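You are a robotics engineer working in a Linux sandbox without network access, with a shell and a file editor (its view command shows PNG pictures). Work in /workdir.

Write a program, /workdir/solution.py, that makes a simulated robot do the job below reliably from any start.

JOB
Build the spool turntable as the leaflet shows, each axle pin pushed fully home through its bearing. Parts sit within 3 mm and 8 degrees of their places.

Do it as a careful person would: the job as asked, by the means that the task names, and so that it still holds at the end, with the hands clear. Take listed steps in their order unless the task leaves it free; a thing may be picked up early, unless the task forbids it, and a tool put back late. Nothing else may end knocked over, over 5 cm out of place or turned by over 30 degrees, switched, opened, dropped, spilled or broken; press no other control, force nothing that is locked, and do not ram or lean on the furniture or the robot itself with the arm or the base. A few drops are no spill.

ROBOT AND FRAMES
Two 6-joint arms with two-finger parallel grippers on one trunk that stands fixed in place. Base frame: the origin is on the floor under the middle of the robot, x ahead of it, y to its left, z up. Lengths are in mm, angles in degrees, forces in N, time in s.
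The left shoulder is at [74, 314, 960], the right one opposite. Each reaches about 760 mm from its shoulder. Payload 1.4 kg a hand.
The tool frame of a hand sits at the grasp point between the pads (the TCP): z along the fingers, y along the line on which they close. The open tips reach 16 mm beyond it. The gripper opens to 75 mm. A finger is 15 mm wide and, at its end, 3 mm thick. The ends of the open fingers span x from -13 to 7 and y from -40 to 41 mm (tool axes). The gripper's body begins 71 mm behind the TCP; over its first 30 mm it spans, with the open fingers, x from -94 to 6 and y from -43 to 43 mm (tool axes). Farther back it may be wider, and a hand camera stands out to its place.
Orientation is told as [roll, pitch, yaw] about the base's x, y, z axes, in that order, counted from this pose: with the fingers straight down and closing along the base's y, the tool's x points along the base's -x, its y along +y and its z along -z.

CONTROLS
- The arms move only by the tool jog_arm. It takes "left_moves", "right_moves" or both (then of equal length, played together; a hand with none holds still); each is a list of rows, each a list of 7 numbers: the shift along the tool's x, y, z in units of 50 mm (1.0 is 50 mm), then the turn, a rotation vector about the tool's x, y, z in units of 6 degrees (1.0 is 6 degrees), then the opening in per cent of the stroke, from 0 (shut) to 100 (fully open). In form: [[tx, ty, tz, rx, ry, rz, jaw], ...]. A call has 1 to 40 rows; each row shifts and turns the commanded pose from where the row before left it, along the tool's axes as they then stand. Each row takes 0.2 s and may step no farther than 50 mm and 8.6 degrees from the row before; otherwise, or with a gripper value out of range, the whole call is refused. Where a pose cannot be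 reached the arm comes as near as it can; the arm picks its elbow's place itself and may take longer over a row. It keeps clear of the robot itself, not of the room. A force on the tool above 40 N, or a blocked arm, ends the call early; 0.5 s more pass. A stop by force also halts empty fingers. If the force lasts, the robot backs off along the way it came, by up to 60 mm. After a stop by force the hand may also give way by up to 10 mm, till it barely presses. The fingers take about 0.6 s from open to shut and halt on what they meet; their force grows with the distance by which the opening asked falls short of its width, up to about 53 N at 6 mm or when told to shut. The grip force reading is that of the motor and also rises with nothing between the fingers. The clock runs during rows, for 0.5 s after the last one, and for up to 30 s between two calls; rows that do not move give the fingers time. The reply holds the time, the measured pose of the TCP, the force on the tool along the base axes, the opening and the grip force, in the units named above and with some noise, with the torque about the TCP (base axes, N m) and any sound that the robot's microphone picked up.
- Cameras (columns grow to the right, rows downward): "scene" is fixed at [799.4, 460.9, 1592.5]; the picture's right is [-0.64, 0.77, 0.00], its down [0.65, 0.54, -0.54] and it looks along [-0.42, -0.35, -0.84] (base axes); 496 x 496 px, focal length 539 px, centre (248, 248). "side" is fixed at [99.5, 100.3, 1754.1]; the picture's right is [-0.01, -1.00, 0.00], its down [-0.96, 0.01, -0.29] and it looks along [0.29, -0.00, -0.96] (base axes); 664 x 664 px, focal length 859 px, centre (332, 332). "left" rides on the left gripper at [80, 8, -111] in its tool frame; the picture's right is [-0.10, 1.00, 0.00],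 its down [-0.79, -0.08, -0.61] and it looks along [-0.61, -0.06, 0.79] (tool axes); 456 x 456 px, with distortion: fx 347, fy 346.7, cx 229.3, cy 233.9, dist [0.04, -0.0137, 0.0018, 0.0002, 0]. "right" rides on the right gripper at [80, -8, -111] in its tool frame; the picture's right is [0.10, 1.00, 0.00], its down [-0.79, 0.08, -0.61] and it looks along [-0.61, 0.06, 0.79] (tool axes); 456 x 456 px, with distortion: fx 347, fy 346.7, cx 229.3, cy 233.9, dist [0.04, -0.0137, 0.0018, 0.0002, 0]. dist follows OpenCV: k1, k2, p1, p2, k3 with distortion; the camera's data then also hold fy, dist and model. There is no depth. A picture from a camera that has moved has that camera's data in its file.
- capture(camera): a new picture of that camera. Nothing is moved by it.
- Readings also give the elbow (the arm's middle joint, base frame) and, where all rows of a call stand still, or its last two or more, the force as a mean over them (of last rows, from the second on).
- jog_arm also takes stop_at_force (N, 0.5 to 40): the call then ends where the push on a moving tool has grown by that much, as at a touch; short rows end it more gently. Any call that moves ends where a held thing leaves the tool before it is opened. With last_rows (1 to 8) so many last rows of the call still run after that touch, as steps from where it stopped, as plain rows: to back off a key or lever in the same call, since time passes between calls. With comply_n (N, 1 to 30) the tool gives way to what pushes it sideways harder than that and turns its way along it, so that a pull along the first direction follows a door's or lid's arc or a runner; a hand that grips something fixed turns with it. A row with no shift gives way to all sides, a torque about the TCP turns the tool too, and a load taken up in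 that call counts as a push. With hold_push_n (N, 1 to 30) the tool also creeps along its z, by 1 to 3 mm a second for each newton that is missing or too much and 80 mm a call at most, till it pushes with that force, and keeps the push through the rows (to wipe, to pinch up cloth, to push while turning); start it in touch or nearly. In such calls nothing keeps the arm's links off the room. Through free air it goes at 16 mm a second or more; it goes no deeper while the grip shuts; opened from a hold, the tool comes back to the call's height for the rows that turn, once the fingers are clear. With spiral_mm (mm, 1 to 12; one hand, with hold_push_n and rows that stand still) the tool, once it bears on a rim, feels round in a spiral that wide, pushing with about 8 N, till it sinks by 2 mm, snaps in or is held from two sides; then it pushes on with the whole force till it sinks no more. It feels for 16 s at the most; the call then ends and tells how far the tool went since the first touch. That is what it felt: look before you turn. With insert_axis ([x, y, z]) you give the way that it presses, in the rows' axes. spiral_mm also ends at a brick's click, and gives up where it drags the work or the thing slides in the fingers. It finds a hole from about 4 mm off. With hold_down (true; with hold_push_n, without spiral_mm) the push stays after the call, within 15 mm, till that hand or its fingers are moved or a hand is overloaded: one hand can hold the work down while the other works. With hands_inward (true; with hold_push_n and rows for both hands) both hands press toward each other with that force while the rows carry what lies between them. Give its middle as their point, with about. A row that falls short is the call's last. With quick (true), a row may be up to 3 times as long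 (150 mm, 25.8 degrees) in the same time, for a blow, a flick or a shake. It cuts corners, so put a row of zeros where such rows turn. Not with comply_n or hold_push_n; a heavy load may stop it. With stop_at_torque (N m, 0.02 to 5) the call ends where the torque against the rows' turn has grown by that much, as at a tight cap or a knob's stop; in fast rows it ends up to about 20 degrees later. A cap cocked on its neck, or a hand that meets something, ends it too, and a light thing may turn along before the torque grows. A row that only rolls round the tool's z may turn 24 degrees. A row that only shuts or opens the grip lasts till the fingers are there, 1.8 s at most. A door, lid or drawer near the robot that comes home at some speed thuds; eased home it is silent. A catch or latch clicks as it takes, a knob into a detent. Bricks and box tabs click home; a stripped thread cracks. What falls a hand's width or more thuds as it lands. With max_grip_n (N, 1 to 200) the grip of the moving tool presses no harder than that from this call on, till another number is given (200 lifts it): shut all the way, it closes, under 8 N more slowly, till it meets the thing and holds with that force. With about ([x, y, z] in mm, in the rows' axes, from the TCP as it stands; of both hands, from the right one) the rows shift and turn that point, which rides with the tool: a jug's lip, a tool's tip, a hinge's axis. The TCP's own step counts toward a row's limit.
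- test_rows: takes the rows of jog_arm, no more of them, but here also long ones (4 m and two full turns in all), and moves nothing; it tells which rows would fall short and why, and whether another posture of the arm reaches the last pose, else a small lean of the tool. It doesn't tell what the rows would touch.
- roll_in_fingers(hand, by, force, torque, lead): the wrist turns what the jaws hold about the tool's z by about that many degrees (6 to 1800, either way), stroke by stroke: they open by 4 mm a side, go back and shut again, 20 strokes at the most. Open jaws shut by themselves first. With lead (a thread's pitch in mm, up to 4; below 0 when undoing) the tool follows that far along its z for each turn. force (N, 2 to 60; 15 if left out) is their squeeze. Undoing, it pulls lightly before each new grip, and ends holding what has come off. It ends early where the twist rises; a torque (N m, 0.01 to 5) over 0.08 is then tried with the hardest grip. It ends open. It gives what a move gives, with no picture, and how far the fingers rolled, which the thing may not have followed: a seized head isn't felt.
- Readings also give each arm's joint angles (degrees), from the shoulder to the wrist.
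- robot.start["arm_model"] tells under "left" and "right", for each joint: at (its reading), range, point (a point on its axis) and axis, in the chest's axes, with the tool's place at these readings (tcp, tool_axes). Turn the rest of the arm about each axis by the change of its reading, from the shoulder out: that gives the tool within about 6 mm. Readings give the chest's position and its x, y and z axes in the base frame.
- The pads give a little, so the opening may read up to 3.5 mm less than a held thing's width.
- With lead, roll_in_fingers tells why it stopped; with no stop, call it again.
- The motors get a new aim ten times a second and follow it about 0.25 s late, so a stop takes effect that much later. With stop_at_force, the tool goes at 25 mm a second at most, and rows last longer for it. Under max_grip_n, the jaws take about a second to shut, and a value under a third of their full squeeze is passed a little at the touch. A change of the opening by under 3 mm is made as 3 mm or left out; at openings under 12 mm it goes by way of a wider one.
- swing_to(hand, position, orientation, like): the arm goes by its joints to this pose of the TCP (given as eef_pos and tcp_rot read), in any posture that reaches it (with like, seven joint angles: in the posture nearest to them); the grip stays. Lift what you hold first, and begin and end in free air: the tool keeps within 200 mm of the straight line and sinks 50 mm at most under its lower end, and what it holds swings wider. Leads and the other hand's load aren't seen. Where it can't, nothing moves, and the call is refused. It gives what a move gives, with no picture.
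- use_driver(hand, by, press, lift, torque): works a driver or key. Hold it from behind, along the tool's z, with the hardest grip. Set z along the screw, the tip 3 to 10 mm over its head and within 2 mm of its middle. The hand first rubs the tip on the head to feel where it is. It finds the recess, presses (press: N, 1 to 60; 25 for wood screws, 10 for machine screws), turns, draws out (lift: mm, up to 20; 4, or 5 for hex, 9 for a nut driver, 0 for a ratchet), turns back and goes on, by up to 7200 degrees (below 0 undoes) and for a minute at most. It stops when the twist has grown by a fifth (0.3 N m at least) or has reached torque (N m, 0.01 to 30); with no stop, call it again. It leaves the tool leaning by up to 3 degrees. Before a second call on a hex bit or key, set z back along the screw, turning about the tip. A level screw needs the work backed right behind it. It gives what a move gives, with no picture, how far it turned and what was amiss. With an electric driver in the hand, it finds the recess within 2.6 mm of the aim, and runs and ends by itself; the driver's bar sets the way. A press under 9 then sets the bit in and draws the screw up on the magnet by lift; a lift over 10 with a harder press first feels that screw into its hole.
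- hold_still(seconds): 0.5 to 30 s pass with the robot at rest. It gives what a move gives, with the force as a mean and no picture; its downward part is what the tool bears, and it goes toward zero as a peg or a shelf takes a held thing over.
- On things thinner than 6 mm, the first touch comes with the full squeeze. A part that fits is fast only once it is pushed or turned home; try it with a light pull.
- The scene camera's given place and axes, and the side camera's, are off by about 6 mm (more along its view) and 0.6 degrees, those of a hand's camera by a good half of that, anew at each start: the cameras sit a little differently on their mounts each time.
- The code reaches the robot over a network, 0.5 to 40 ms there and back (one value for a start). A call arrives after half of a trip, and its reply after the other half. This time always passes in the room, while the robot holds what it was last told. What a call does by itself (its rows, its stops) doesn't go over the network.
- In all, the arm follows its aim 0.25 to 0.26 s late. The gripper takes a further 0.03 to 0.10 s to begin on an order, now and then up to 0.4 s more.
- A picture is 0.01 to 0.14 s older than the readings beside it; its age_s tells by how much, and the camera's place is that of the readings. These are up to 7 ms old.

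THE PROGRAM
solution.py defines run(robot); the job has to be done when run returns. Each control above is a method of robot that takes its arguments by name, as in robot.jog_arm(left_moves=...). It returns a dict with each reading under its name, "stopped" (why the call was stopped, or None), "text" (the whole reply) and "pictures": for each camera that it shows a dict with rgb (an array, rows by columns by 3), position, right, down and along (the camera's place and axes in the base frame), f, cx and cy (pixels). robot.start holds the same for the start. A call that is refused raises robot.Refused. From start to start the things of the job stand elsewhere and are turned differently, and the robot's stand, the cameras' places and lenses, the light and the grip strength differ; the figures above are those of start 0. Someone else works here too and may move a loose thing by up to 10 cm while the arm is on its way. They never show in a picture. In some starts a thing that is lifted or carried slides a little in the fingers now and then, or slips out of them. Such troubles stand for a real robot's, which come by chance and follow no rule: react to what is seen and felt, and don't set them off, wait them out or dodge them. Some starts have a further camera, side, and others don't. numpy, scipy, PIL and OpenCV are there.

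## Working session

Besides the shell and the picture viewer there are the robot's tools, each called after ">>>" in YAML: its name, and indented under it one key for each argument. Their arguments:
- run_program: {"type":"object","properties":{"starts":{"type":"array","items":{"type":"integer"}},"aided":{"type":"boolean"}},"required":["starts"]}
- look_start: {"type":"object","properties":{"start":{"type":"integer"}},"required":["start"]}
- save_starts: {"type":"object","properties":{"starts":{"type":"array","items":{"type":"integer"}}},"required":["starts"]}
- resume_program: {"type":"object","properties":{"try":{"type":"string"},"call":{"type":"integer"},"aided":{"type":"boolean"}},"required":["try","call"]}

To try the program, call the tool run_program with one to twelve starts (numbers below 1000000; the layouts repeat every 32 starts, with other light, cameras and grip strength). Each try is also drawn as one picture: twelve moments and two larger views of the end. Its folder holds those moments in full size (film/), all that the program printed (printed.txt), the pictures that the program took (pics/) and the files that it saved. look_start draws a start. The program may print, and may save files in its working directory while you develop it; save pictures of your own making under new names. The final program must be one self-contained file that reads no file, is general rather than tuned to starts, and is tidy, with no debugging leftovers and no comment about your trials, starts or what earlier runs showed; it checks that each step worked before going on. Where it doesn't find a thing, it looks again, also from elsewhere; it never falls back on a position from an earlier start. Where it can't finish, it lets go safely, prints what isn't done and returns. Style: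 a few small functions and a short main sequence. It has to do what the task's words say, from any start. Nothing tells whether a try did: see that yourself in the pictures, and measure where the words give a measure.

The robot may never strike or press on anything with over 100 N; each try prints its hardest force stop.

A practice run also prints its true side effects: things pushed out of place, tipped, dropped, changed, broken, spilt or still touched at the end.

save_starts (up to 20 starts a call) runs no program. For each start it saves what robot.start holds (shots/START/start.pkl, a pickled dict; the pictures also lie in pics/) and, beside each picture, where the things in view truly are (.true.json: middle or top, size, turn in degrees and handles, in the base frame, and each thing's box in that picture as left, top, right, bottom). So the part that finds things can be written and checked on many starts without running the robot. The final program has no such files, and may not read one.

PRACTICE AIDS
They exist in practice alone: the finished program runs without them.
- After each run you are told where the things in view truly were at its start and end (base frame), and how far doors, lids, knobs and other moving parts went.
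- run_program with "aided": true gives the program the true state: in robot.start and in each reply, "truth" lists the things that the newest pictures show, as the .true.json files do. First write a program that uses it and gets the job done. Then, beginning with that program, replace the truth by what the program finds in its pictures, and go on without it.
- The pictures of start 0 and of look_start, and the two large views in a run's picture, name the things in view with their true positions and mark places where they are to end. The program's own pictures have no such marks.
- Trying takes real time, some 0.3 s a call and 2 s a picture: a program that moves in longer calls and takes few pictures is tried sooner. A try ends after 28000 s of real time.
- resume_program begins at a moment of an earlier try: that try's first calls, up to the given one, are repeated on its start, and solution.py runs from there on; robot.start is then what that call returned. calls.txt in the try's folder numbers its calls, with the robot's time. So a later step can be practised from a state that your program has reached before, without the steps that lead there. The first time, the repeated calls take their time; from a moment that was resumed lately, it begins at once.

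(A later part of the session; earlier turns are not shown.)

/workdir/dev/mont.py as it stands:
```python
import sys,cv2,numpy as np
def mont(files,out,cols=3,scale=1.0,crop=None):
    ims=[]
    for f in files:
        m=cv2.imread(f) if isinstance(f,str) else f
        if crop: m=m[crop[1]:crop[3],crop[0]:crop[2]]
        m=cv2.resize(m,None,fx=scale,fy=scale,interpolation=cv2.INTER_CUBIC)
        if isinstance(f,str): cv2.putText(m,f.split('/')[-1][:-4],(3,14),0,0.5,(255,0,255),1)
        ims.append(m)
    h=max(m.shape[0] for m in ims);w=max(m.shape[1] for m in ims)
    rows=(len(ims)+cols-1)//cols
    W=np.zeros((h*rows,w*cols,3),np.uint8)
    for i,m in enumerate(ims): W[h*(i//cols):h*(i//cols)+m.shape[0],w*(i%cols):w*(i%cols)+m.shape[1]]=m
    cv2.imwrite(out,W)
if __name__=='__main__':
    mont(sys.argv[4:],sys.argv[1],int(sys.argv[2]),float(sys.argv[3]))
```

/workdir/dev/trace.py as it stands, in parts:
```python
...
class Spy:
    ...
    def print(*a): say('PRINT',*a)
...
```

```bash
cd /workdir && cat src/f_steps.py src/g_main.py; cat mk.sh dev/m1.py dev/trace.py
```

```text
# ---------------------------------------------------------------- the base

def facing_site(arm, shape, site=np.eye(4)):
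    """A site of a large part, turned so that its x points away from the arm's shoulder."""
    pose = arm.known[shape] @ site
    return site @ at(yaw=arm.facing(pose[:3, 3]) - direction(pose[:3, 0]))


def find_parts(left, right):
    """Looks for the large parts whose places are not known."""
    unlinked = BASE not in right.known
    if PLATTER in right.missing:
        left.park()
        right.survey(PLATTER, *[BASE] * unlinked)
    if left.missing - {PLATTER}:
        right.park()
        left.survey(BASE, STAND, BOARD)
    if unlinked:
        right.link(left)


def work_spot(left, right):
    """A place for the base, near its own, that is free of the other parts and suits both arms."""
    base = left.known[BASE][:3, 3]
    left.adopt(right, PLATTER)
    others = np.vstack([apply(left.known[shape], shape.points) for shape in (STAND, BOARD, PLATTER)])
    front = min(others[:, 0].min(), base[0] - BASE.radius) + BASE.radius

    def cost(spot):
        room = norm(others[:, :2] - spot[:2], axis=1).min()
        far_left = norm(spot[:2] - left.pivots[0, :2])
        far_right = norm(apply(right.bridge, spot)[:2] - right.pivots[0, :2])
        return (0.2 * norm(spot - base) + 10 * max(0, 105 - room) + 5 * max(0, front - spot[0])
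                + max(0, far_left - 470) + max(0, far_right - 520) + max(0, 400 - far_left))

    return min((base + (x, y, 0) for x, y in product(range(-160, 161, 10), repeat=2)), key=cost)


def shift_base(arm, shift, turn):
    """Lifts the base a little by its cone, and sets it down shifted and turned."""
    site = facing_site(arm, BASE) @ at(yaw=-turn / 2)
    grips = [pinch(-4, 23, lean, aside) for lean in LEANS[:5] for aside in (0, -15, 15)]
    ends = arm.known[BASE] @ site, at(*shift) @ arm.known[BASE] @ at(yaw=turn) @ site
    arm.approach(BASE, site, [arm.choose(grips, lambda grip: [end @ grip for end in ends])], 34, (2, 2, 2, 2, 2, 5))
    arm.grip(0, 25)
    arm.check_grip(4, 20)
    start, in_hand = arm.known[BASE], inv(arm.pose) @ arm.known[BASE]
    way = [at(*np.multiply(shift, share)) @ start @ at(0, 0, height, turn * share) @ inv(in_hand)
           for share, height in ((0, 14), (0.33, 14), (0.67, 14), (1, 14), (1, 1))]
    try:
        arm.move(*way, pace=14)
    finally:
        arm.known[BASE] = arm.pose @ in_hand
        arm.grip(34)
    arm.rise()
    arm.locate(BASE)


def fork_turn(left, seat):
    """The turn of the base that makes the fork with this seat face the left shoulder."""
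    base = left.known[BASE]
    return wrap(left.facing(base[:3, 3]) + 180 - direction(base[:3, :3] @ seat.pose[:3, 3]))


def next_seat(left, seats):
    return min((seat for seat in seats if not seat.filled), key=lambda seat: abs(fork_turn(left, seat)))


def set_base(left, right, seat=None):
    """Sets the base where both hands can work on it, with one of its forks, or this seat's, toward the left arm."""
    for _ in range(3):
        base, spot = left.known[BASE][:3, 3], work_spot(left, right)
        turn = fork_turn(left, seat or PIN_SEATS[0]) + left.facing(spot) - left.facing(base)
        turn = wrap(turn, 360 if seat else 120)
        if norm(spot - base) < 25 and abs(turn) < 15:
            return
        near = not left.held and norm(base[:2] - left.pivots[0, :2]) < 590
        arm, other = (left, right) if near or right.held else (right, left)
        other.park()
        right.adopt(left, BASE)
        shift_base(arm, spot - base, np.clip(turn, -130, 130))
        other.adopt(arm, BASE)
        right.park()
    raise Trouble("the base does not stay where it is set down")


# ---------------------------------------------------------------- the small parts

WIDTHS = {WHEEL: 7, PIN: 14, BEARING: 22}
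GRIPS = {WHEEL: [pinch(-4, 2, lean, heading) for lean in LEANS for heading in (0, 180)],
         PIN: [pinch(-2, -0.5, lean) for lean in (30, 35, 39)],
         BEARING: [pinch(-2, -4.5, lean) for lean in LEANS]}


def fetch(left, part):
    """Takes the next part of this kind from its holder."""
    seat = next((seat for seat in STOCK if seat.part is part and seat.filled), None)
    if seat is None:
        raise Trouble(f"no {part.name} is left")
    site, width = facing_site(left, STAND, seat.pose) if part is BEARING else seat.pose, WIDTHS[part]
    left.approach(seat.holder, site, GRIPS[part], width + 18, (1.5, 1.5, 1.5, 1.5, 2.5, 2))
    seat.filled = left.grip(0) > 3
    left.check_grip(width - 4, width + 1.5)
    left.hold(part, left.known[seat.holder] @ site)
    seat.filled = False
    left.rise()


def check_seat(left, seat):
    """Looks from above whether the bearing just let go of sits in its seat."""
    left.rise()
    seat.filled = True
    view, home = left.locate(BASE), left.known[BASE] @ seat.pose
    pose, quality = view.fit(seat.shape, home, (1.5, 1.5, 1.5, 2, 2, 2), (4, 3, 2, 1.5))
    seat.filled = quality > 0.62 and norm((pose - home)[:3, 3]) < 2.5
    if not seat.filled:
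        raise Trouble(f"the {seat.part.name} is not in its seat")


def fit_wheel(left, right):
    """Lowers an upright bearing into a fork till the fingers are just over its walls, and lets it go."""
    set_base(left, right)
    if not left.held:
        fetch(left, WHEEL)
    seat = next_seat(left, WHEEL_SEATS)
    sites = [seat.pose @ hand((0, 0, 0), heading, lean) @ frame(left.focus[:3, :3], 0)
             for lean in LEANS for heading in (0, 180)]
    site = left.choose(sites, lambda site: [left.goal(BASE, site)])
    left.come_over(BASE, raised(site, 22))
    left.steer(BASE, raised(site, 22), (1.7, 0.6, 2.2, 1.5, 3, 1.5), above=6)
    height = 10.5 - apply(site @ inv(left.focus), TIP)[2] + site[2, 3]
    left.move(left.goal(BASE, raised(site, height)), pace=2.5, touching=True)
    left.locate(BASE)
    if norm(left.miss(BASE, raised(site, height))[:3]) > 4:
        raise Trouble("the upright bearing did not go into its fork")
    left.let_go(22)
    check_seat(left, seat)


def pin_gap(left, seat):
    """How far the pin in this seat stands out, as seen in a new picture."""
    view, home = left.locate(BASE), left.known[BASE] @ seat.pose
    fits = [view.fit(seat.shape, home @ twist([-gap, 0, 0, roll, 0, 0]), (2, 0.5, 0.5, 10, 1, 1), (3, 2, 1.5))
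            for gap in range(0, 18, 2) for roll in (-22, 0, 22)]
    pose, quality = max(fits, key=lambda fit: fit[1])
    if quality < 0.45 or view.share("yellow", pose, box(*[(-3, 0, 3)] * 3)) < 0.6:
        seat.filled = False
        raise Trouble("a pin is not to be seen in its fork")
    return -(inv(home) @ pose)[0, 3]


def squeeze_pin(left, seat):
    """Presses a pin home, with one finger on its head and the other behind the fork."""
    grips = [pinch(-4, -2, lean, heading) for lean in LEANS for heading in (90, -90)]
    left.focus = inv(left.choose(grips, lambda grip: [left.known[BASE] @ seat.pose @ grip]))
    left.come_over(BASE, seat.pose @ at(10.5))
    for _ in range(3):
        gap = pin_gap(left, seat)
        if gap < 0.7:
            return left.rise()
        left.grip(49 + gap)
        left.steer(BASE, seat.pose @ at(10.5 - gap / 2), (2, 1.5, 1.2, 2, 2, 2))
        left.grip(0)
        left.grip(50)
    raise Trouble("a pin does not go home")


def fit_pin(left, right):
    """Slides a pin through a fork and its bearing."""
    seat = next_seat(left, PIN_SEATS)
    set_base(left, right, seat)
    if not left.held:
        fetch(left, PIN)
    left.come_over(BASE, seat.pose @ at(-30))
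    left.move(left.goal(BASE, seat.pose @ at(-30, 0, 8)), pace=12)
    left.locate(BASE)
    left.steer(BASE, seat.pose @ at(-24), (1.5, 0.7, 0.7, 3, 1.5, 1.5), above=0)
    outside = left.pose @ left.focus @ at(-4) @ inv(left.focus)
    try:
        for depth in (-12, 1, 2):
            left.move(left.goal(BASE, seat.pose @ at(depth)), pace=2.5, touching=True)
            left.locate(BASE)
            if left.miss(BASE, seat.pose)[0] > -3:
                break
        if left.miss(BASE, seat.pose)[0] < -5:
            raise Trouble("the pin did not go in")
    except Trouble:
        left.move(outside, pace=4, touching=True)
        raise
    left.let_go(26)
    seat.filled = True
    left.rise()


def press_pins(left, right):
    while not all(seat.filled for seat in PIN_SEATS):
        fit_pin(left, right)
    set_base(left, right)
    for seat in PIN_SEATS:
        squeeze_pin(left, seat)


def lower(arm, watcher, miss, rim):
    """Lowers the held part over something whose top is `rim` above its seat, mending its aim by `miss`."""
    def toward(error, height):
        here, error = arm.pose @ arm.focus, error - (*(doubt * sight), height, 0, 0, 0)
        return frame(twist(-error)[:3, :3] @ here[:3, :3], here[:3, 3] - error[:3]) @ inv(arm.focus)

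    tolerance = np.array([0.7, 0.7, 1.5, 1.2, 1.2, 20])
    sight = (watcher.pose @ watcher.mount)[:2, 2]    # along its view a camera tells places least well
    for doubt in (0, 0, 1.2, -1.2, 2.4, -2.4):
        arm.move(toward(miss(), rim + 8), pace=8)
        error = miss()
        arm.move(toward(error, rim + 3), pace=3)
        for _ in range(3):
            error = miss()
            if (abs(error - (*(doubt * sight), rim + 3, 0, 0, 0)) < 1.4 * tolerance).all():
                break
            arm.nudge(toward(error, rim + 3), arm.focus, tolerance)
        else:
            error = miss()
        for _ in range(4):
            arm.move(toward(error, max(-2, min(error[2], rim) - 5)), pace=2, touching=True)
            error = miss()
            if error[2] < 2.5 and norm(error[:2]) < 2.5:
                return
    raise Trouble(f"the {arm.held.name} does not go down into its seat")


def offset(part, seat):
    """The shift and the tilt of a round part from its seat."""
    return np.r_[(part - seat)[:3, 3], np.degrees(np.cross(seat[:3, 2], part[:3, 2]))]


def fit_bearing(left, right):
    """Slips the flat bearing over the centre post."""
    def miss():
        left.locate(BASE)
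        return offset(left.pose @ left.focus, left.known[BASE] @ POST.pose)

    set_base(left, right)
    if not left.held:
        fetch(left, BEARING)
    sites = [facing_site(left, BASE, POST.pose) @ at(yaw=aside) for aside in (0, -20, 20)]
    left.come_over(BASE, left.choose(sites, lambda site: [left.goal(BASE, site)]))
    lower(left, left, miss, 9)
    left.let_go(36)
    check_seat(left, POST)


# ---------------------------------------------------------------- the platter

def take_platter(left, right):
    left.park()
    site = facing_site(right, PLATTER)
    ends = right.known[PLATTER] @ site, right.known[BASE] @ facing_site(right, BASE, at(z=28))
    grip = right.choose([pinch(-4, 14, lean) for lean in LEANS], lambda grip: [end @ grip for end in ends])
    right.approach(PLATTER, site, [grip], 75, (2, 2, 2, 1.5, 1.5, 8))
    right.grip(0)
    right.check_grip(44, 52)
    right.hold(PLATTER, right.known[PLATTER] @ site)
    right.rise()


def watch_base(left):
    """Sets the left camera where it sees the base under the platter."""
    site = left.known[BASE] @ facing_site(left, BASE)
    tools = [site @ at(yaw=aside) @ hand((-125, 0, 95), 0, lean) for lean in (40, 35) for aside in (0, -15, -30, -45)]
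    left.grip(0, 10)
    left.travel(left.choose(tools, lambda tool: [tool]))
    left.locate(BASE)


def fit_platter(left, right):
    """The right hand sets the platter over the flat bearing, while the left one watches from the side."""
    def miss():
        if right.held:
            left.known[PLATTER] = at(*(right.pose @ right.focus - right.known[PLATTER])[:3, 3]) @ left.known[PLATTER]
            right.known[PLATTER] = right.pose @ right.focus
        view = left.locate(PLATTER)
        view.hide(PLATTER, left.known[PLATTER])
        left.known[BASE] = view.fit(loaded(BASE), left.known[BASE], (2, 2, 0.01, 0.01, 0.01, 1), (7, 5, 4, 3, 2, 1.5))[0]
        return offset(left.known[PLATTER], left.known[BASE] @ at(z=28))

    right.adopt(left, BASE)
    if not right.held:
        take_platter(left, right)
    watch_base(left)
    right.adopt(left, BASE)
    right.travel(raised(right.goal(BASE, facing_site(right, BASE, at(z=28))), 45))
    right.known[PLATTER] = right.pose @ right.focus
    left.adopt(right, PLATTER)
    lower(right, left, miss, 7)
    right.let_go(75)
    right.rise()
    error = miss()
    if norm(error[:3]) > 3.5 or norm(error[3:]) > 3:
        raise Trouble("the platter does not sit on its bearing")


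# ---------------------------------------------------------------- the job

STEPS = [*[("an upright bearing", fit_wheel)] * 3, *[("an axle pin", fit_pin)] * 3, ("pressing the pins home", press_pins),
         ("the flat bearing", fit_bearing), ("the platter", fit_platter)]


def attempt(step, left, right):
    """Does a step, and begins it anew with a fresh look where it goes wrong."""
    for _ in range(6):
        try:
            for arm in (left, right):
                if arm.width < 3:
                    arm.held = None
                arm.rise()
            find_parts(left, right)
            step(left, right)
            return True
        except Trouble as trouble:
            print(f"Trying again: {trouble}.")
    return False


def run(robot):
    left, right = Hand(robot, "left"), Hand(robot, "right")
    for done, (_, step) in enumerate(STEPS):
        if not attempt(step, left, right):
            print("Not done:", ", ".join(name for name, _ in STEPS[done:]))
            break
    left.retire()
    right.retire()
#!/bin/bash
cat src/[a-g]_*.py dev/trace.py dev/$1.py > solution.py && python3 -c "import ast;ast.parse(open('solution.py').read())"
_run=run
hook(globals(),'attempt',None,lambda step,l,r: (checkpoint(l,r),say('==',step.__name__,round(l.reply['clock']))))
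def run(robot):
    robot=Spy(robot)
    try:
        _run(robot)
        robot.capture(camera='scene'); say('END',LOG[-2][1]['clock'])
    except Exception:
        import traceback; say('CRASH',traceback.format_exc()); raise
    finally: save()
import pickle, time, os
np.set_printoptions(suppress=True,linewidth=200,precision=2)
import sys
QS=[]; LOG=[]; VIEWS=[]; SPY=[]
class Spy:
    def __init__(s,r): s._r=r; s.start=r.start; s.Refused=r.Refused; s.n=0; s.truth=r.start.get('truth'); LOG.append(('start',dict(r.start),None)); SPY.append(s)
    def __getattr__(s,name):
        f=getattr(s._r,name)
        def g(**k):
            rep=f(**k); s.n+=1; LOG.append(('cap' if name=='capture' else name,dict(rep),k))
            if rep.get('truth'): s.truth=rep['truth']
            if rep.get('stopped'): say('   STOPPED',name,rep['stopped'])
            return rep
        return g
_log=open('trace.txt','w')
import builtins
def say(*a): builtins.print(f'[{SPY[0].n}]',*a,file=_log,flush=True)
def thing(tr,n): return [t for t in tr if t['name']==n]
def overlay(view,items,scale=2):
    m=cv2.resize((255*(view.image[:380,:,::-1].clip(0,255)/255.)**.75).astype(np.uint8),None,fx=scale,fy=scale,interpolation=cv2.INTER_CUBIC)
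    for k,(shape,T,q) in enumerate(items):
        i=shape.visible(apply(inv(T),view.pose[:3,3]))
        if not len(i): continue
        px=view.project(T,shape.points[i]); fr=sample(view.free,px[None])[0]
        for u,f in zip((px+.5)*scale-.5,fr):
            if abs(u).max()<5000 and (f>.99 or shape.radius<40): cv2.circle(m,(int(u[0]*16),int(u[1]*16)),7,(255,0,255) if shape.radius>40 else (255,0,0),-1,cv2.LINE_AA,4)
        cv2.putText(m,f'{shape.name} {q:.2f}',(3,m.shape[0]-30-22*k),0,.7,(0,255,0),2)
    cv2.putText(m,f'call {view.n}',(3,m.shape[0]-6),0,.7,(0,255,0),2)
    return m
def flush():
    os.makedirs('ov',exist_ok=True)
    if VIEWS:
        v=VIEWS[-1]; cv2.imwrite(f'ov/{v.n:04d}.jpg',overlay(v,v.items)); v.image=v.hue=v.saturation=v.free=v.dark=None
def save():
    flush()
    pickle.dump(LOG,open('log.pkl','wb')); pickle.dump([(v.n,v.pose,v.tool,v.width,[(s.name,T,q) for s,T,q in v.items]) for v in VIEWS],open('fits.pkl','wb'))
def hook(owner,name,after=None,before=None):
    f=owner[name] if isinstance(owner,dict) else getattr(owner,name)
    def g(*a,**k):
        if before: before(*a,**k)
        try: r=f(*a,**k)
        except Trouble as e:
            if not hasattr(e,'said'): e.said=1; say('TROUBLE in',name,':',e)
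            raise
        if after: after(r,*a,**k)
        return r
    if isinstance(owner,dict): owner[name]=g
    else: setattr(owner,name,g)
def pose6(T): return np.r_[T[:3,3],Rotation.from_matrix(T[:3,:3]).as_euler('xyz',degrees=True)].round(1)
if 'Hand' in globals():
    def _v(r,v,*a): v.items=[]; v.n=SPY[0].n; v.last=None
    hook(View,'__init__',_v)
    def _f(r,v,shape,*a,**k): v.last=(shape,*r); QS.append(r[1])
    hook(View,'fit',_f)
    def _l(r,h): r.tool=h.pose; r.width=h.width; flush(); VIEWS.append(r)
    hook(Hand,'look',_l)
    def _t(r,v,shape,guess,*a,**k): v.items.append((loaded(shape),*r)); say(f'  track {shape.name} q{r[1]:.2f}',pose6(r[0]),'moved',untwist(inv(guess)@r[0]).round(1))
    hook(globals(),'track',_t)
    def _d(r,v,shape,*a):
        say('  discover',shape.name,None if r is None else pose6(r))
        if r is not None: v.items.append((shape,r,v.last[2]))
    hook(globals(),'discover',_d)
    def _h(r,h,v):
        q=QS[0]; v.items.append((h.held,h.pose@h.focus,q)); say(f'  held {h.held.name} q{QS[0]:.2f}/{max(QS):.2f}',pose6(pitched(180)@h.focus),'w',h.width)
    hook(Hand,'check_held',_h,lambda *a: QS.clear())
    hook(Arm,'grip',lambda r,h,w,*a: say(f'  grip {h.side} {w:.0f} -> {r}',h.reply[h.side+'_gripper_force']))
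    hook(Arm,'nudge',lambda r,h,g,p,t: say('  nudged to',untwist(inv(h.pose@p)@g@p).round(1)),lambda h,g,p,t: say('  nudge from',untwist(inv(h.pose@p)@g@p).round(1)))
    hook(Hand,'steer',lambda r,h,s,site,*a,**k: say('  steered',h.miss(s,site).round(1),'lean',round(np.degrees(np.arccos(-h.pose[2,2]))),'j3',round(h.joints[2])))
    hook(Hand,'let_go',None,lambda h,w: say('  letgo',h.held.name,h.reply[h.side+'_wrist_force']))
    def _m(r,h,s,site):
        if h.held and sys._getframe(2).f_code.co_name!='steer': say('  miss',r.round(1))
    hook(Hand,'miss',_m)
    def _o(r,*a): say('  offset',r.round(1),'true',true_offset())
    hook(globals(),'offset',_o)
    hook(globals(),'pin_gap',lambda r,l,s: say(f'  gap {r:.1f} q{max(QS[-27:]):.2f}'))
    def _s(r,l,s): l_=VIEWS[-1]; l_.items.append(l_.last); say(f'  seated q{l_.last[2]:.2f}',untwist(inv(l.known[BASE]@s.pose)@l_.last[1]).round(1))
    hook(globals(),'check_seat',_s)
    for _n in ('shift_base','fetch','squeeze_pin','lower','take_platter','watch_base'):
        if _n in globals(): hook(globals(),_n,None,lambda *a,_n=_n,**k: say('=',_n,[getattr(x,'name',getattr(x,'side',np.round(x,0) if isinstance(x,(float,np.ndarray)) and np.size(x)<4 else '')) for x in a]))
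    def print(*a): say('PRINT',*a)
def true_offset():
    T=SPY[0].truth or []; b=thing(T,'teal turntable base')
    if not b: return None
    b=np.array(b[0]['centre']); c=[np.array(t['centre'])-b-(0,0,26 if 'plat' in t['name'] else 13.5) for t in T if 'platter' in t['name'] or ('skate' in t['name'] and t['tilt']<45)]
    c=[x for x in c if norm(x[:2])<40]
    return max(c,key=lambda x:x[2]) if c else None
def checkpoint(*hands):
    sh={S.name:S for S in (BASE,STAND,BOARD,PLATTER,PIN,WHEEL,BEARING)}
    st=[{k:(({s.name:T for s,T in v.items()} if k=='known' else [s.name for s in v] if k=='missing' else getattr(v,'name',v))) for k,v in h.__dict__.items() if k not in('robot','reply')} for h in hands]
    pickle.dump((st,[s.filled for s in SEATS]),open(f'state_{SPY[0].n}.pkl','wb')); say('CHECKPOINT')
def restore(robot,blob):
    sh={S.name:S for S in (BASE,STAND,BOARD,PLATTER,PIN,WHEEL,BEARING)}; out=[]
    sts,fl=pickle.loads(blob)
    for s,f in zip(SEATS,fl): s.filled=f
    for st in sts:
        h=Hand.__new__(Hand); h.__dict__.update(st); h.known={sh[k]:T for k,T in st['known'].items()}; h.held=sh.get(h.held); h.missing={sh[k] for k in st['missing']}; h.robot=robot; Arm.reply=robot.start; out.append(h)
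    return out
def tr(*names): say('truth',[(t['name'][:6],t['centre'],t['yaw'],t['tilt']) for t in SPY[0].truth or [] if any(n in t['name'] for n in names)])
```

```bash
cd /workdir && cat dev/ds.py dev/t2.py dev/sub.py dev/sumry.py dev/show.sh; ls /tmp/ds_*; ls runs | tail -30
```

```text
# builds a data set of tracked views from aided runs
import sys; sys.path.insert(0,'dev')
exec(open('dev/dv.py').read())
SH={S.name:S for S in (BASE,STAND,BOARD,PLATTER,PIN,WHEEL,BEARING)}
def flags(truth,shape,T):
    t=thing(truth,NAMES[shape.name])
    if not t: return None
    t=t[0]; yaw=t['yaw']-(150 if shape is BASE else 0)
    if shape is BASE: yaw+=120*round(wrap(direction(T[:3,0])-yaw)/120)
    P=at(t['centre'][0],t['centre'][1],730,yaw)
    small=[np.array(x['centre']) for x in truth if 'skate' in x['name'] or 'axle' in x['name']]
    return [bool(s.holder is shape and any(norm(c-apply(P@s.pose,(10.5,0,0) if s.part is PIN else (0,0,0)))<6 for c in small)) for s in SEATS]
def build(run):
    L=pickle.load(open(run+'/log.pkl','rb')); F=pickle.load(open(run+'/fits.pkl','rb'))
    st=pickle.load(open(sorted(glob.glob(run+'/state_*.pkl'),key=lambda f:int(f.split('_')[-1][:-4]))[-1],'rb'))[0]
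    out=[]; MM={}
    for n,vp,tool,w,items in F:
        side,p=list(L[n][1]['pictures'].items())[0]
        mount=st[side=='right']['mount']
        if mount is None: mount=MM.setdefault(side,None); mount=MM[side]=camera_mount(p,tool,w) if mount is None else mount
        held=[(a,T) for a,T,q in items[:1] if a in('pin','upright bearing','flat bearing')]
        big=[(a,T,q) for a,T,q in items if a in NAMES]
        out.append(dict(run=run,n=n,side=side,pic=p,tool=tool,mount=mount,w=w,held=held,big=[(a,T,q,flags(L[n][1]['truth'],SH[a],T)) for a,T,q in big],truth=L[n][1]['truth']))
    return out
def mkview(d):
    v=View(d['pic'],d['tool']@d['mount']); v.free[365:]=0; v.hide(finger_shape(round(d['w'])),d['tool'])
    for a,T in d['held']: v.hide(SH[a],T)
    return v
def setflags(f):
    for s,x in zip(SEATS,f): s.filled=x
if __name__=='__main__':
    for run in glob.glob(f'runs/{sys.argv[1]}_start*'): pickle.dump(build(run),open(f'/tmp/ds_{run[5:]}.pkl','wb'))
# robustness of track against wrong guesses
import sys; sys.path.insert(0,'dev')
exec(open("dev/ds.py").read().split("if __name__")[0])
cv2.setNumThreads(1)
if len(sys.argv)>2: exec(open(sys.argv[2]).read())
import multiprocessing as mp
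def one(f):
    rng=np.random.default_rng(1); res=[]
    for d in pickle.load(open(f,'rb'))[::int(sys.argv[1])]:
        if len(d['big'])!=1 or d['big'][0][3] is None or (d['tool'][2,3]>900): continue
        a,T,q,fl=d['big'][0]; setflags(fl); v=mkview(d)
        c=d['tool'][:3,3]
        g=at(*rng.normal(0,(10,10,6)))@at(*c)@twist([0,0,0,*rng.normal(0,(1.3,1.3,2))])@at(*-c)@T
        t=time.time(); P,Q=track(v,SH[a],g); t=time.time()-t
        # error at the tool
        e=norm(apply(P@inv(T),c)-c) if a!='platter' else norm((P-T)[:3,3])
        res.append((d['run'][5:],d['n'],a,q,Q,e,t))
    return res
with mp.get_context('fork').Pool(2) as pool: R=sum(pool.map(one,sorted(glob.glob('/tmp/ds_*.pkl'))),[])
for a in NAMES:
    r=[x for x in R if x[2]==a]
    print(a,len(r),'bad',sum(x[5]>1.5 and x[4]<x[3]+.02 for x in r),'better',sum(x[5]>1.5 and x[4]>=x[3]+.02 for x in r),'time %.2f'%np.mean([x[6] for x in r]))
print(*[f'{x[0][4:]}:{x[1]} {x[2][:5]} {x[3]:.2f}>{x[4]:.2f} e{x[5]:.0f};' for x in R if x[5]>1.5][:24])
def sub(p,*pairs):
    s=open(p).read()
    for a,b in pairs:
        assert s.count(a)==1,(p,a,s.count(a))
        s=s.replace(a,b)
    open(p,'w').write(s)
def between(p,a,b,new):
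    s=open(p).read(); i=s.index(a); j=s.index(b,i) if b else len(s)
    open(p,'w').write(s[:i]+new+s[j:])
# one line per try: troubles, time, end state from the last seen truth
import sys,glob,re,pickle,numpy as np
for d in sorted(glob.glob(f'runs/{sys.argv[1]}_start*'),key=lambda d:int(d.split('start')[1])):
    t=open(d+'/trace.txt').read().split('\n')
    steps=[l for l in t if '] ==' in l]
    print(d[5:],'steps',len(steps),t[-2][:60] if len(t)>1 else '')
    for l in t:
        if any(k in l for k in ('PRINT','CRASH','STOPPED')):
            n=int(l[1:l.index(']')]); st=[s for s in steps if int(s[1:s.index(']')])<=n][-1]
            print('    ',st.split()[2],l.replace('PRINT Trying again: ','')[:150])
#!/bin/bash
# run from to [filter-out]
awk -v a=$2 -v b=$3 '{n=substr($1,2)+0; if(n>=a&&n<=b)print}' runs/$1/trace.txt | grep -v "${4:-XXXX}" | sed 's/  */ /g; s/\[ /[/g; s/ \]/]/g; s/\. / /g' | cut -c1-150
/tmp/ds_018_start1.pkl
/tmp/ds_018_start2.pkl
/tmp/ds_018_start3.pkl
/tmp/ds_018_start4.pkl
/tmp/ds_018_start6.pkl
/tmp/ds_018_start7.pkl
/tmp/ds_019_start10027.pkl
/tmp/ds_019_start1005.pkl
/tmp/ds_019_start2021.pkl
/tmp/ds_019_start3018.pkl
/tmp/ds_019_start4012.pkl
/tmp/ds_019_start5001.pkl
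/tmp/ds_019_start6015.pkl
/tmp/ds_019_start7028.pkl
/tmp/ds_019_start8010.pkl
/tmp/ds_019_start9035.pkl
011_start21
011_start22
011_start26
011_start28
011_start4
012_start0
013_start0
014_start0
014_start4
015_start4
016_start21
016_start4
017_start0
017_start4
018_start1
018_start2
018_start3
018_start4
018_start6
018_start7
019_start10027
019_start1005
019_start2021
019_start3018
019_start4012
019_start5001
019_start6015
019_start7028
019_start8010
019_start9035
```

View /workdir/start0/pics/000_scene.png

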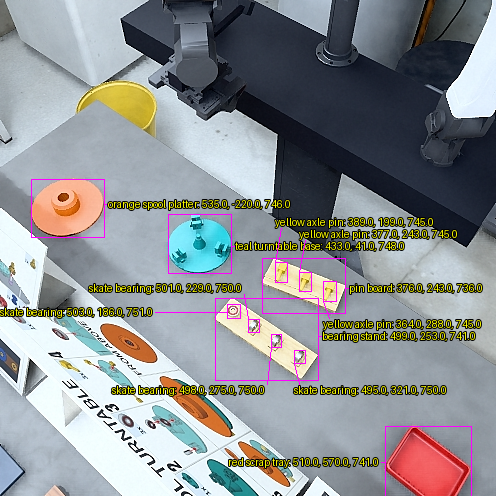

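```bash
cd /workdir && cat dev/dv.py | head -30; cat > /tmp/wb.py <<'E'
import sys; sys.path.insert(0,'dev')
exec(open("dev/ds.py").read().split("if __name__")[0])
def old(smooth):
    value = smooth.max(2)
    greys = smooth[(value > 50) & (value < 240) & (smooth.min(2) > 0.75 * value)]
    return np.median(greys / greys.mean(1, keepdims=True), axis=0) if len(greys) > 500 else np.ones(3)
def new(smooth):
    value = smooth.max(2)
    px = smooth[(value > 50) & (value < 240)&(smooth.min(2) > 0.6 * value)][::7]
    t = px/px.mean(1,keepdims=True)
    # mode
    H,xe,ye=np.histogram2d(t[:,0],t[:,2],40,[(.7,1.3)]*2); H=cv2.GaussianBlur(H,(0,0),1)
    i,j=np.unravel_index(H.argmax(),H.shape); r,b=xe[i]+.0075,ye[j]+.0075
    return np.array([r,3-r-b,b])
for f in sorted(glob.glob('/tmp/ds_*.pkl')):
    D=pickle.load(open(f,'rb'))
    for side in ('left','right'):
        S=[cv2.GaussianBlur(d['pic']['rgb'].astype(np.float32),(0,0),1) for d in D if d['side']==side][::2]
        if not S: continue
        a=np.array([old(s) for s in S]); b=np.array([new(s) for s in S])
        print(f[8:-4],side,len(S),'old',np.median(a,0),np.ptp(a,axis=0),'new',np.median(b,0),np.ptp(b,axis=0),'first',b[0])
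E
python3 /tmp/wb.py
```

```text
# offline helpers
import sys,glob,pickle,json,time
sys.path.insert(0,'dev')
for f in sorted(glob.glob('src/[a-f]_*.py')): exec(open(f).read())
from mont import mont
np.set_printoptions(suppress=True,linewidth=200,precision=2)
def toolpose(rep,h): return frame(Rotation.from_euler('xyz',rep[h+'_tcp_rot'],degrees=True).as_matrix(),rep[h+'_eef_pos'])@pitched(180)
def campose(p): return frame(Rotation.from_matrix(np.c_[p['right'],p['down'],p['along']]).as_matrix(),p['position'])
def pics(run):
    out=[]
    for e in pickle.load(open(run+'/log.pkl','rb')):
        if 'left_eef_pos' in e[1]: last=e[1]
        if e[0]=='cap':
            for c,p in e[1]['pictures'].items(): out.append((c,p,e[1].get('truth'),last))
    return out
def overlay(view,items,scale=2,crop=None,outline=False,gamma=0.75,text=None,rgb=None):
    m=(255*((view.image if rgb is None else rgb)[...,::-1].clip(0,255)/255.)**gamma).astype(np.uint8); x0=y0=0
    if crop is not None: x0,y0,x1,y1=[int(max(0,c)) for c in crop]; m=m[y0:y1,x0:x1]
    m=cv2.resize(m,None,fx=scale,fy=scale,interpolation=cv2.INTER_CUBIC)
    for shape,T in items:
        i=shape.visible(apply(inv(T),view.pose[:3,3]),outline)
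        if not len(i): continue
        px=view.project(T,shape.points[i]); fr=sample(view.free,px[None])[0]
        for u,f in zip((px-[x0,y0]+.5)*scale-.5,fr):
            if abs(u).max()<5000 and f>.99: cv2.circle(m,(int(u[0]*16),int(u[1]*16)),8,(255,0,255),-1,cv2.LINE_AA,4)
    if text: cv2.putText(m,text,(3,m.shape[0]-6),0,.5,(0,255,0),1)
    return m
def thing(tr,n): return [t for t in tr if t['name']==n]
NAMES={'base':'teal turntable base','bearing stand':'bearing stand','pin board':'pin board','platter':'orange spool platter'}
018_start1 left 49 old [1.01 1.   0.98] [0.01 0.   0.01] new [1.01 1.   0.99] [0.02 0.   0.02] first [1.01 1.   0.99]
018_start1 right 2 old [1.01 1.01 0.98] [0. 0. 0.] new [1.01 1.02 0.98] [0. 0. 0.] first [1.01 1.02 0.98]
018_start2 left 47 old [0.92 1.02 1.07] [0.02 0.   0.01] new [0.92 1.01 1.07] [0. 0. 0.] first [0.92 1.01 1.07]
018_start2 right 2 old [0.96 1.01 1.03] [0.01 0.   0.01] new [0.95 1.02 1.03] [0.02 0.   0.01] first [0.96 1.01 1.02]
018_start3 left 62 old [0.95 1.   1.05] [0. 0. 0.] new [0.95 1.   1.05] [0. 0. 0.] first [0.95 1.   1.05]
018_start3 right 3 old [0.97 1.   1.03] [0. 0. 0.] new [0.96 1.   1.04] [0. 0. 0.] first [0.96 1.   1.04]
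018_start4 left 86 old [0.94 0.98 1.08] [0.03 0.01 0.04] new [0.93 0.98 1.08] [0.03 0.   0.03] first [0.93 0.98 1.08]
018_start4 right 2 old [0.92 0.98 1.1 ] [0.01 0.   0.01] new [0.92 0.98 1.1 ] [0. 0. 0.] first [0.92 0.98 1.1 ]
018_start6 left 53 old [0.98 0.99 1.03] [0.01 0.   0.02] new [0.98 1.   1.02] [0.   0.01 0.01] first [0.98 0.98 1.04]
018_start6 right 3 old [0.92 0.99 1.09] [0. 0. 0.] new [0.92 0.98 1.1 ] [0. 0. 0.] first [0.92 0.98 1.1 ]
018_start7 left 56 old [1.01 0.98 1.  ] [0.01 0.   0.01] new [1.01 0.98 1.01] [0.02 0.   0.02] first [1.01 0.98 1.01]
018_start7 right 3 old [0.98 1.   1.03] [0. 0. 0.] new [0.98 1.   1.02] [0. 0. 0.] first [0.98 1.   1.02]
019_start10027 left 52 old [0.95 0.99 1.07] [0.01 0.   0.01] new [0.95 0.99 1.07] [0. 0. 0.] first [0.95 0.99 1.07]
019_start10027 right 3 old [0.96 0.99 1.05] [0. 0. 0.] new [0.96 0.99 1.05] [0. 0. 0.] first [0.96 0.99 1.05]
019_start1005 left 65 old [0.94 1.   1.06] [0.01 0.01 0.02] new [0.93 1.   1.07] [0.01 0.   0.02] first [0.93 1.   1.07]
019_start1005 right 2 old [0.96 1.01 1.04] [0.01 0.   0.01] new [0.95 1.01 1.04] [0.02 0.02 0.  ] first [0.95 1.02 1.04]
019_start2021 left 62 old [0.97 1.   1.03] [0.01 0.01 0.02] new [0.96 1.   1.04] [0.01 0.02 0.01] first [0.96 1.   1.04]
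019_start2021 right 2 old [0.94 1.   1.06] [0. 0. 0.] new [0.93 1.   1.07] [0. 0. 0.] first [0.93 1.   1.07]
019_start3018 left 47 old [0.98 1.   1.01] [0.   0.   0.01] new [0.98 1.01 1.01] [0.02 0.02 0.02] first [0.98 1.01 1.01]
019_start3018 right 3 old [1. 1. 1.] [0. 0. 0.] new [1.01 1.   0.99] [0.02 0.02 0.  ] first [1.01 1.   0.99]
019_start4012 left 51 old [0.96 1.   1.04] [0.01 0.   0.01] new [0.96 1.   1.04] [0.02 0.   0.01] first [0.96 1.   1.04]
019_start4012 right 3 old [0.95 1.   1.06] [0.   0.   0.01] new [0.95 1.   1.05] [0. 0. 0.] first [0.95 1.   1.05]
019_start5001 left 53 old [0.98 1.02 1.  ] [0.01 0.   0.01] new [0.98 1.01 1.01] [0.02 0.02 0.02] first [0.98 1.01 1.01]
019_start5001 right 2 old [0.98 1.01 1.01] [0. 0. 0.] new [0.98 1.01 1.01] [0. 0. 0.] first [0.98 1.01 1.01]
019_start6015 left 41 old [0.98 1.   1.02] [0.01 0.   0.01] new [0.98 1.   1.02] [0.02 0.01 0.  ] first [0.98 1.   1.02]
019_start6015 right 3 old [1. 1. 1.] [0.01 0.   0.01] new [0.99 1.   1.01] [0. 0. 0.] first [0.99 1.   1.01]
019_start7028 left 60 old [1.02 0.98 1.  ] [0.   0.   0.01] new [1.02 0.97 1.01] [0.   0.02 0.02] first [1.02 0.97 1.01]
019_start7028 right 4 old [0.97 0.99 1.04] [0. 0. 0.] new [0.96 1.   1.04] [0.01 0.02 0.  ] first [0.96 1.   1.04]
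019_start8010 left 33 old [0.87 1.03 1.09] [0.1  0.03 0.13] new [0.83 1.02 1.16] [0. 0. 0.] first [0.83 1.02 1.16]
019_start8010 right 3 old [0.96 1.   1.04] [0. 0. 0.] new [0.96 1.   1.04] [0. 0. 0.] first [0.96 1.   1.04]
019_start9035 left 74 old [0.99 1.02 0.99] [0.01 0.   0.01] new [0.99 1.02 0.99] [0.02 0.01 0.  ] first [0.99 1.02 0.99]
019_start9035 right 3 old [0.98 1.02 1.  ] [0. 0. 0.] new [0.98 1.01 1.01] [0. 0. 0.] first [0.98 1.01 1.01]
```

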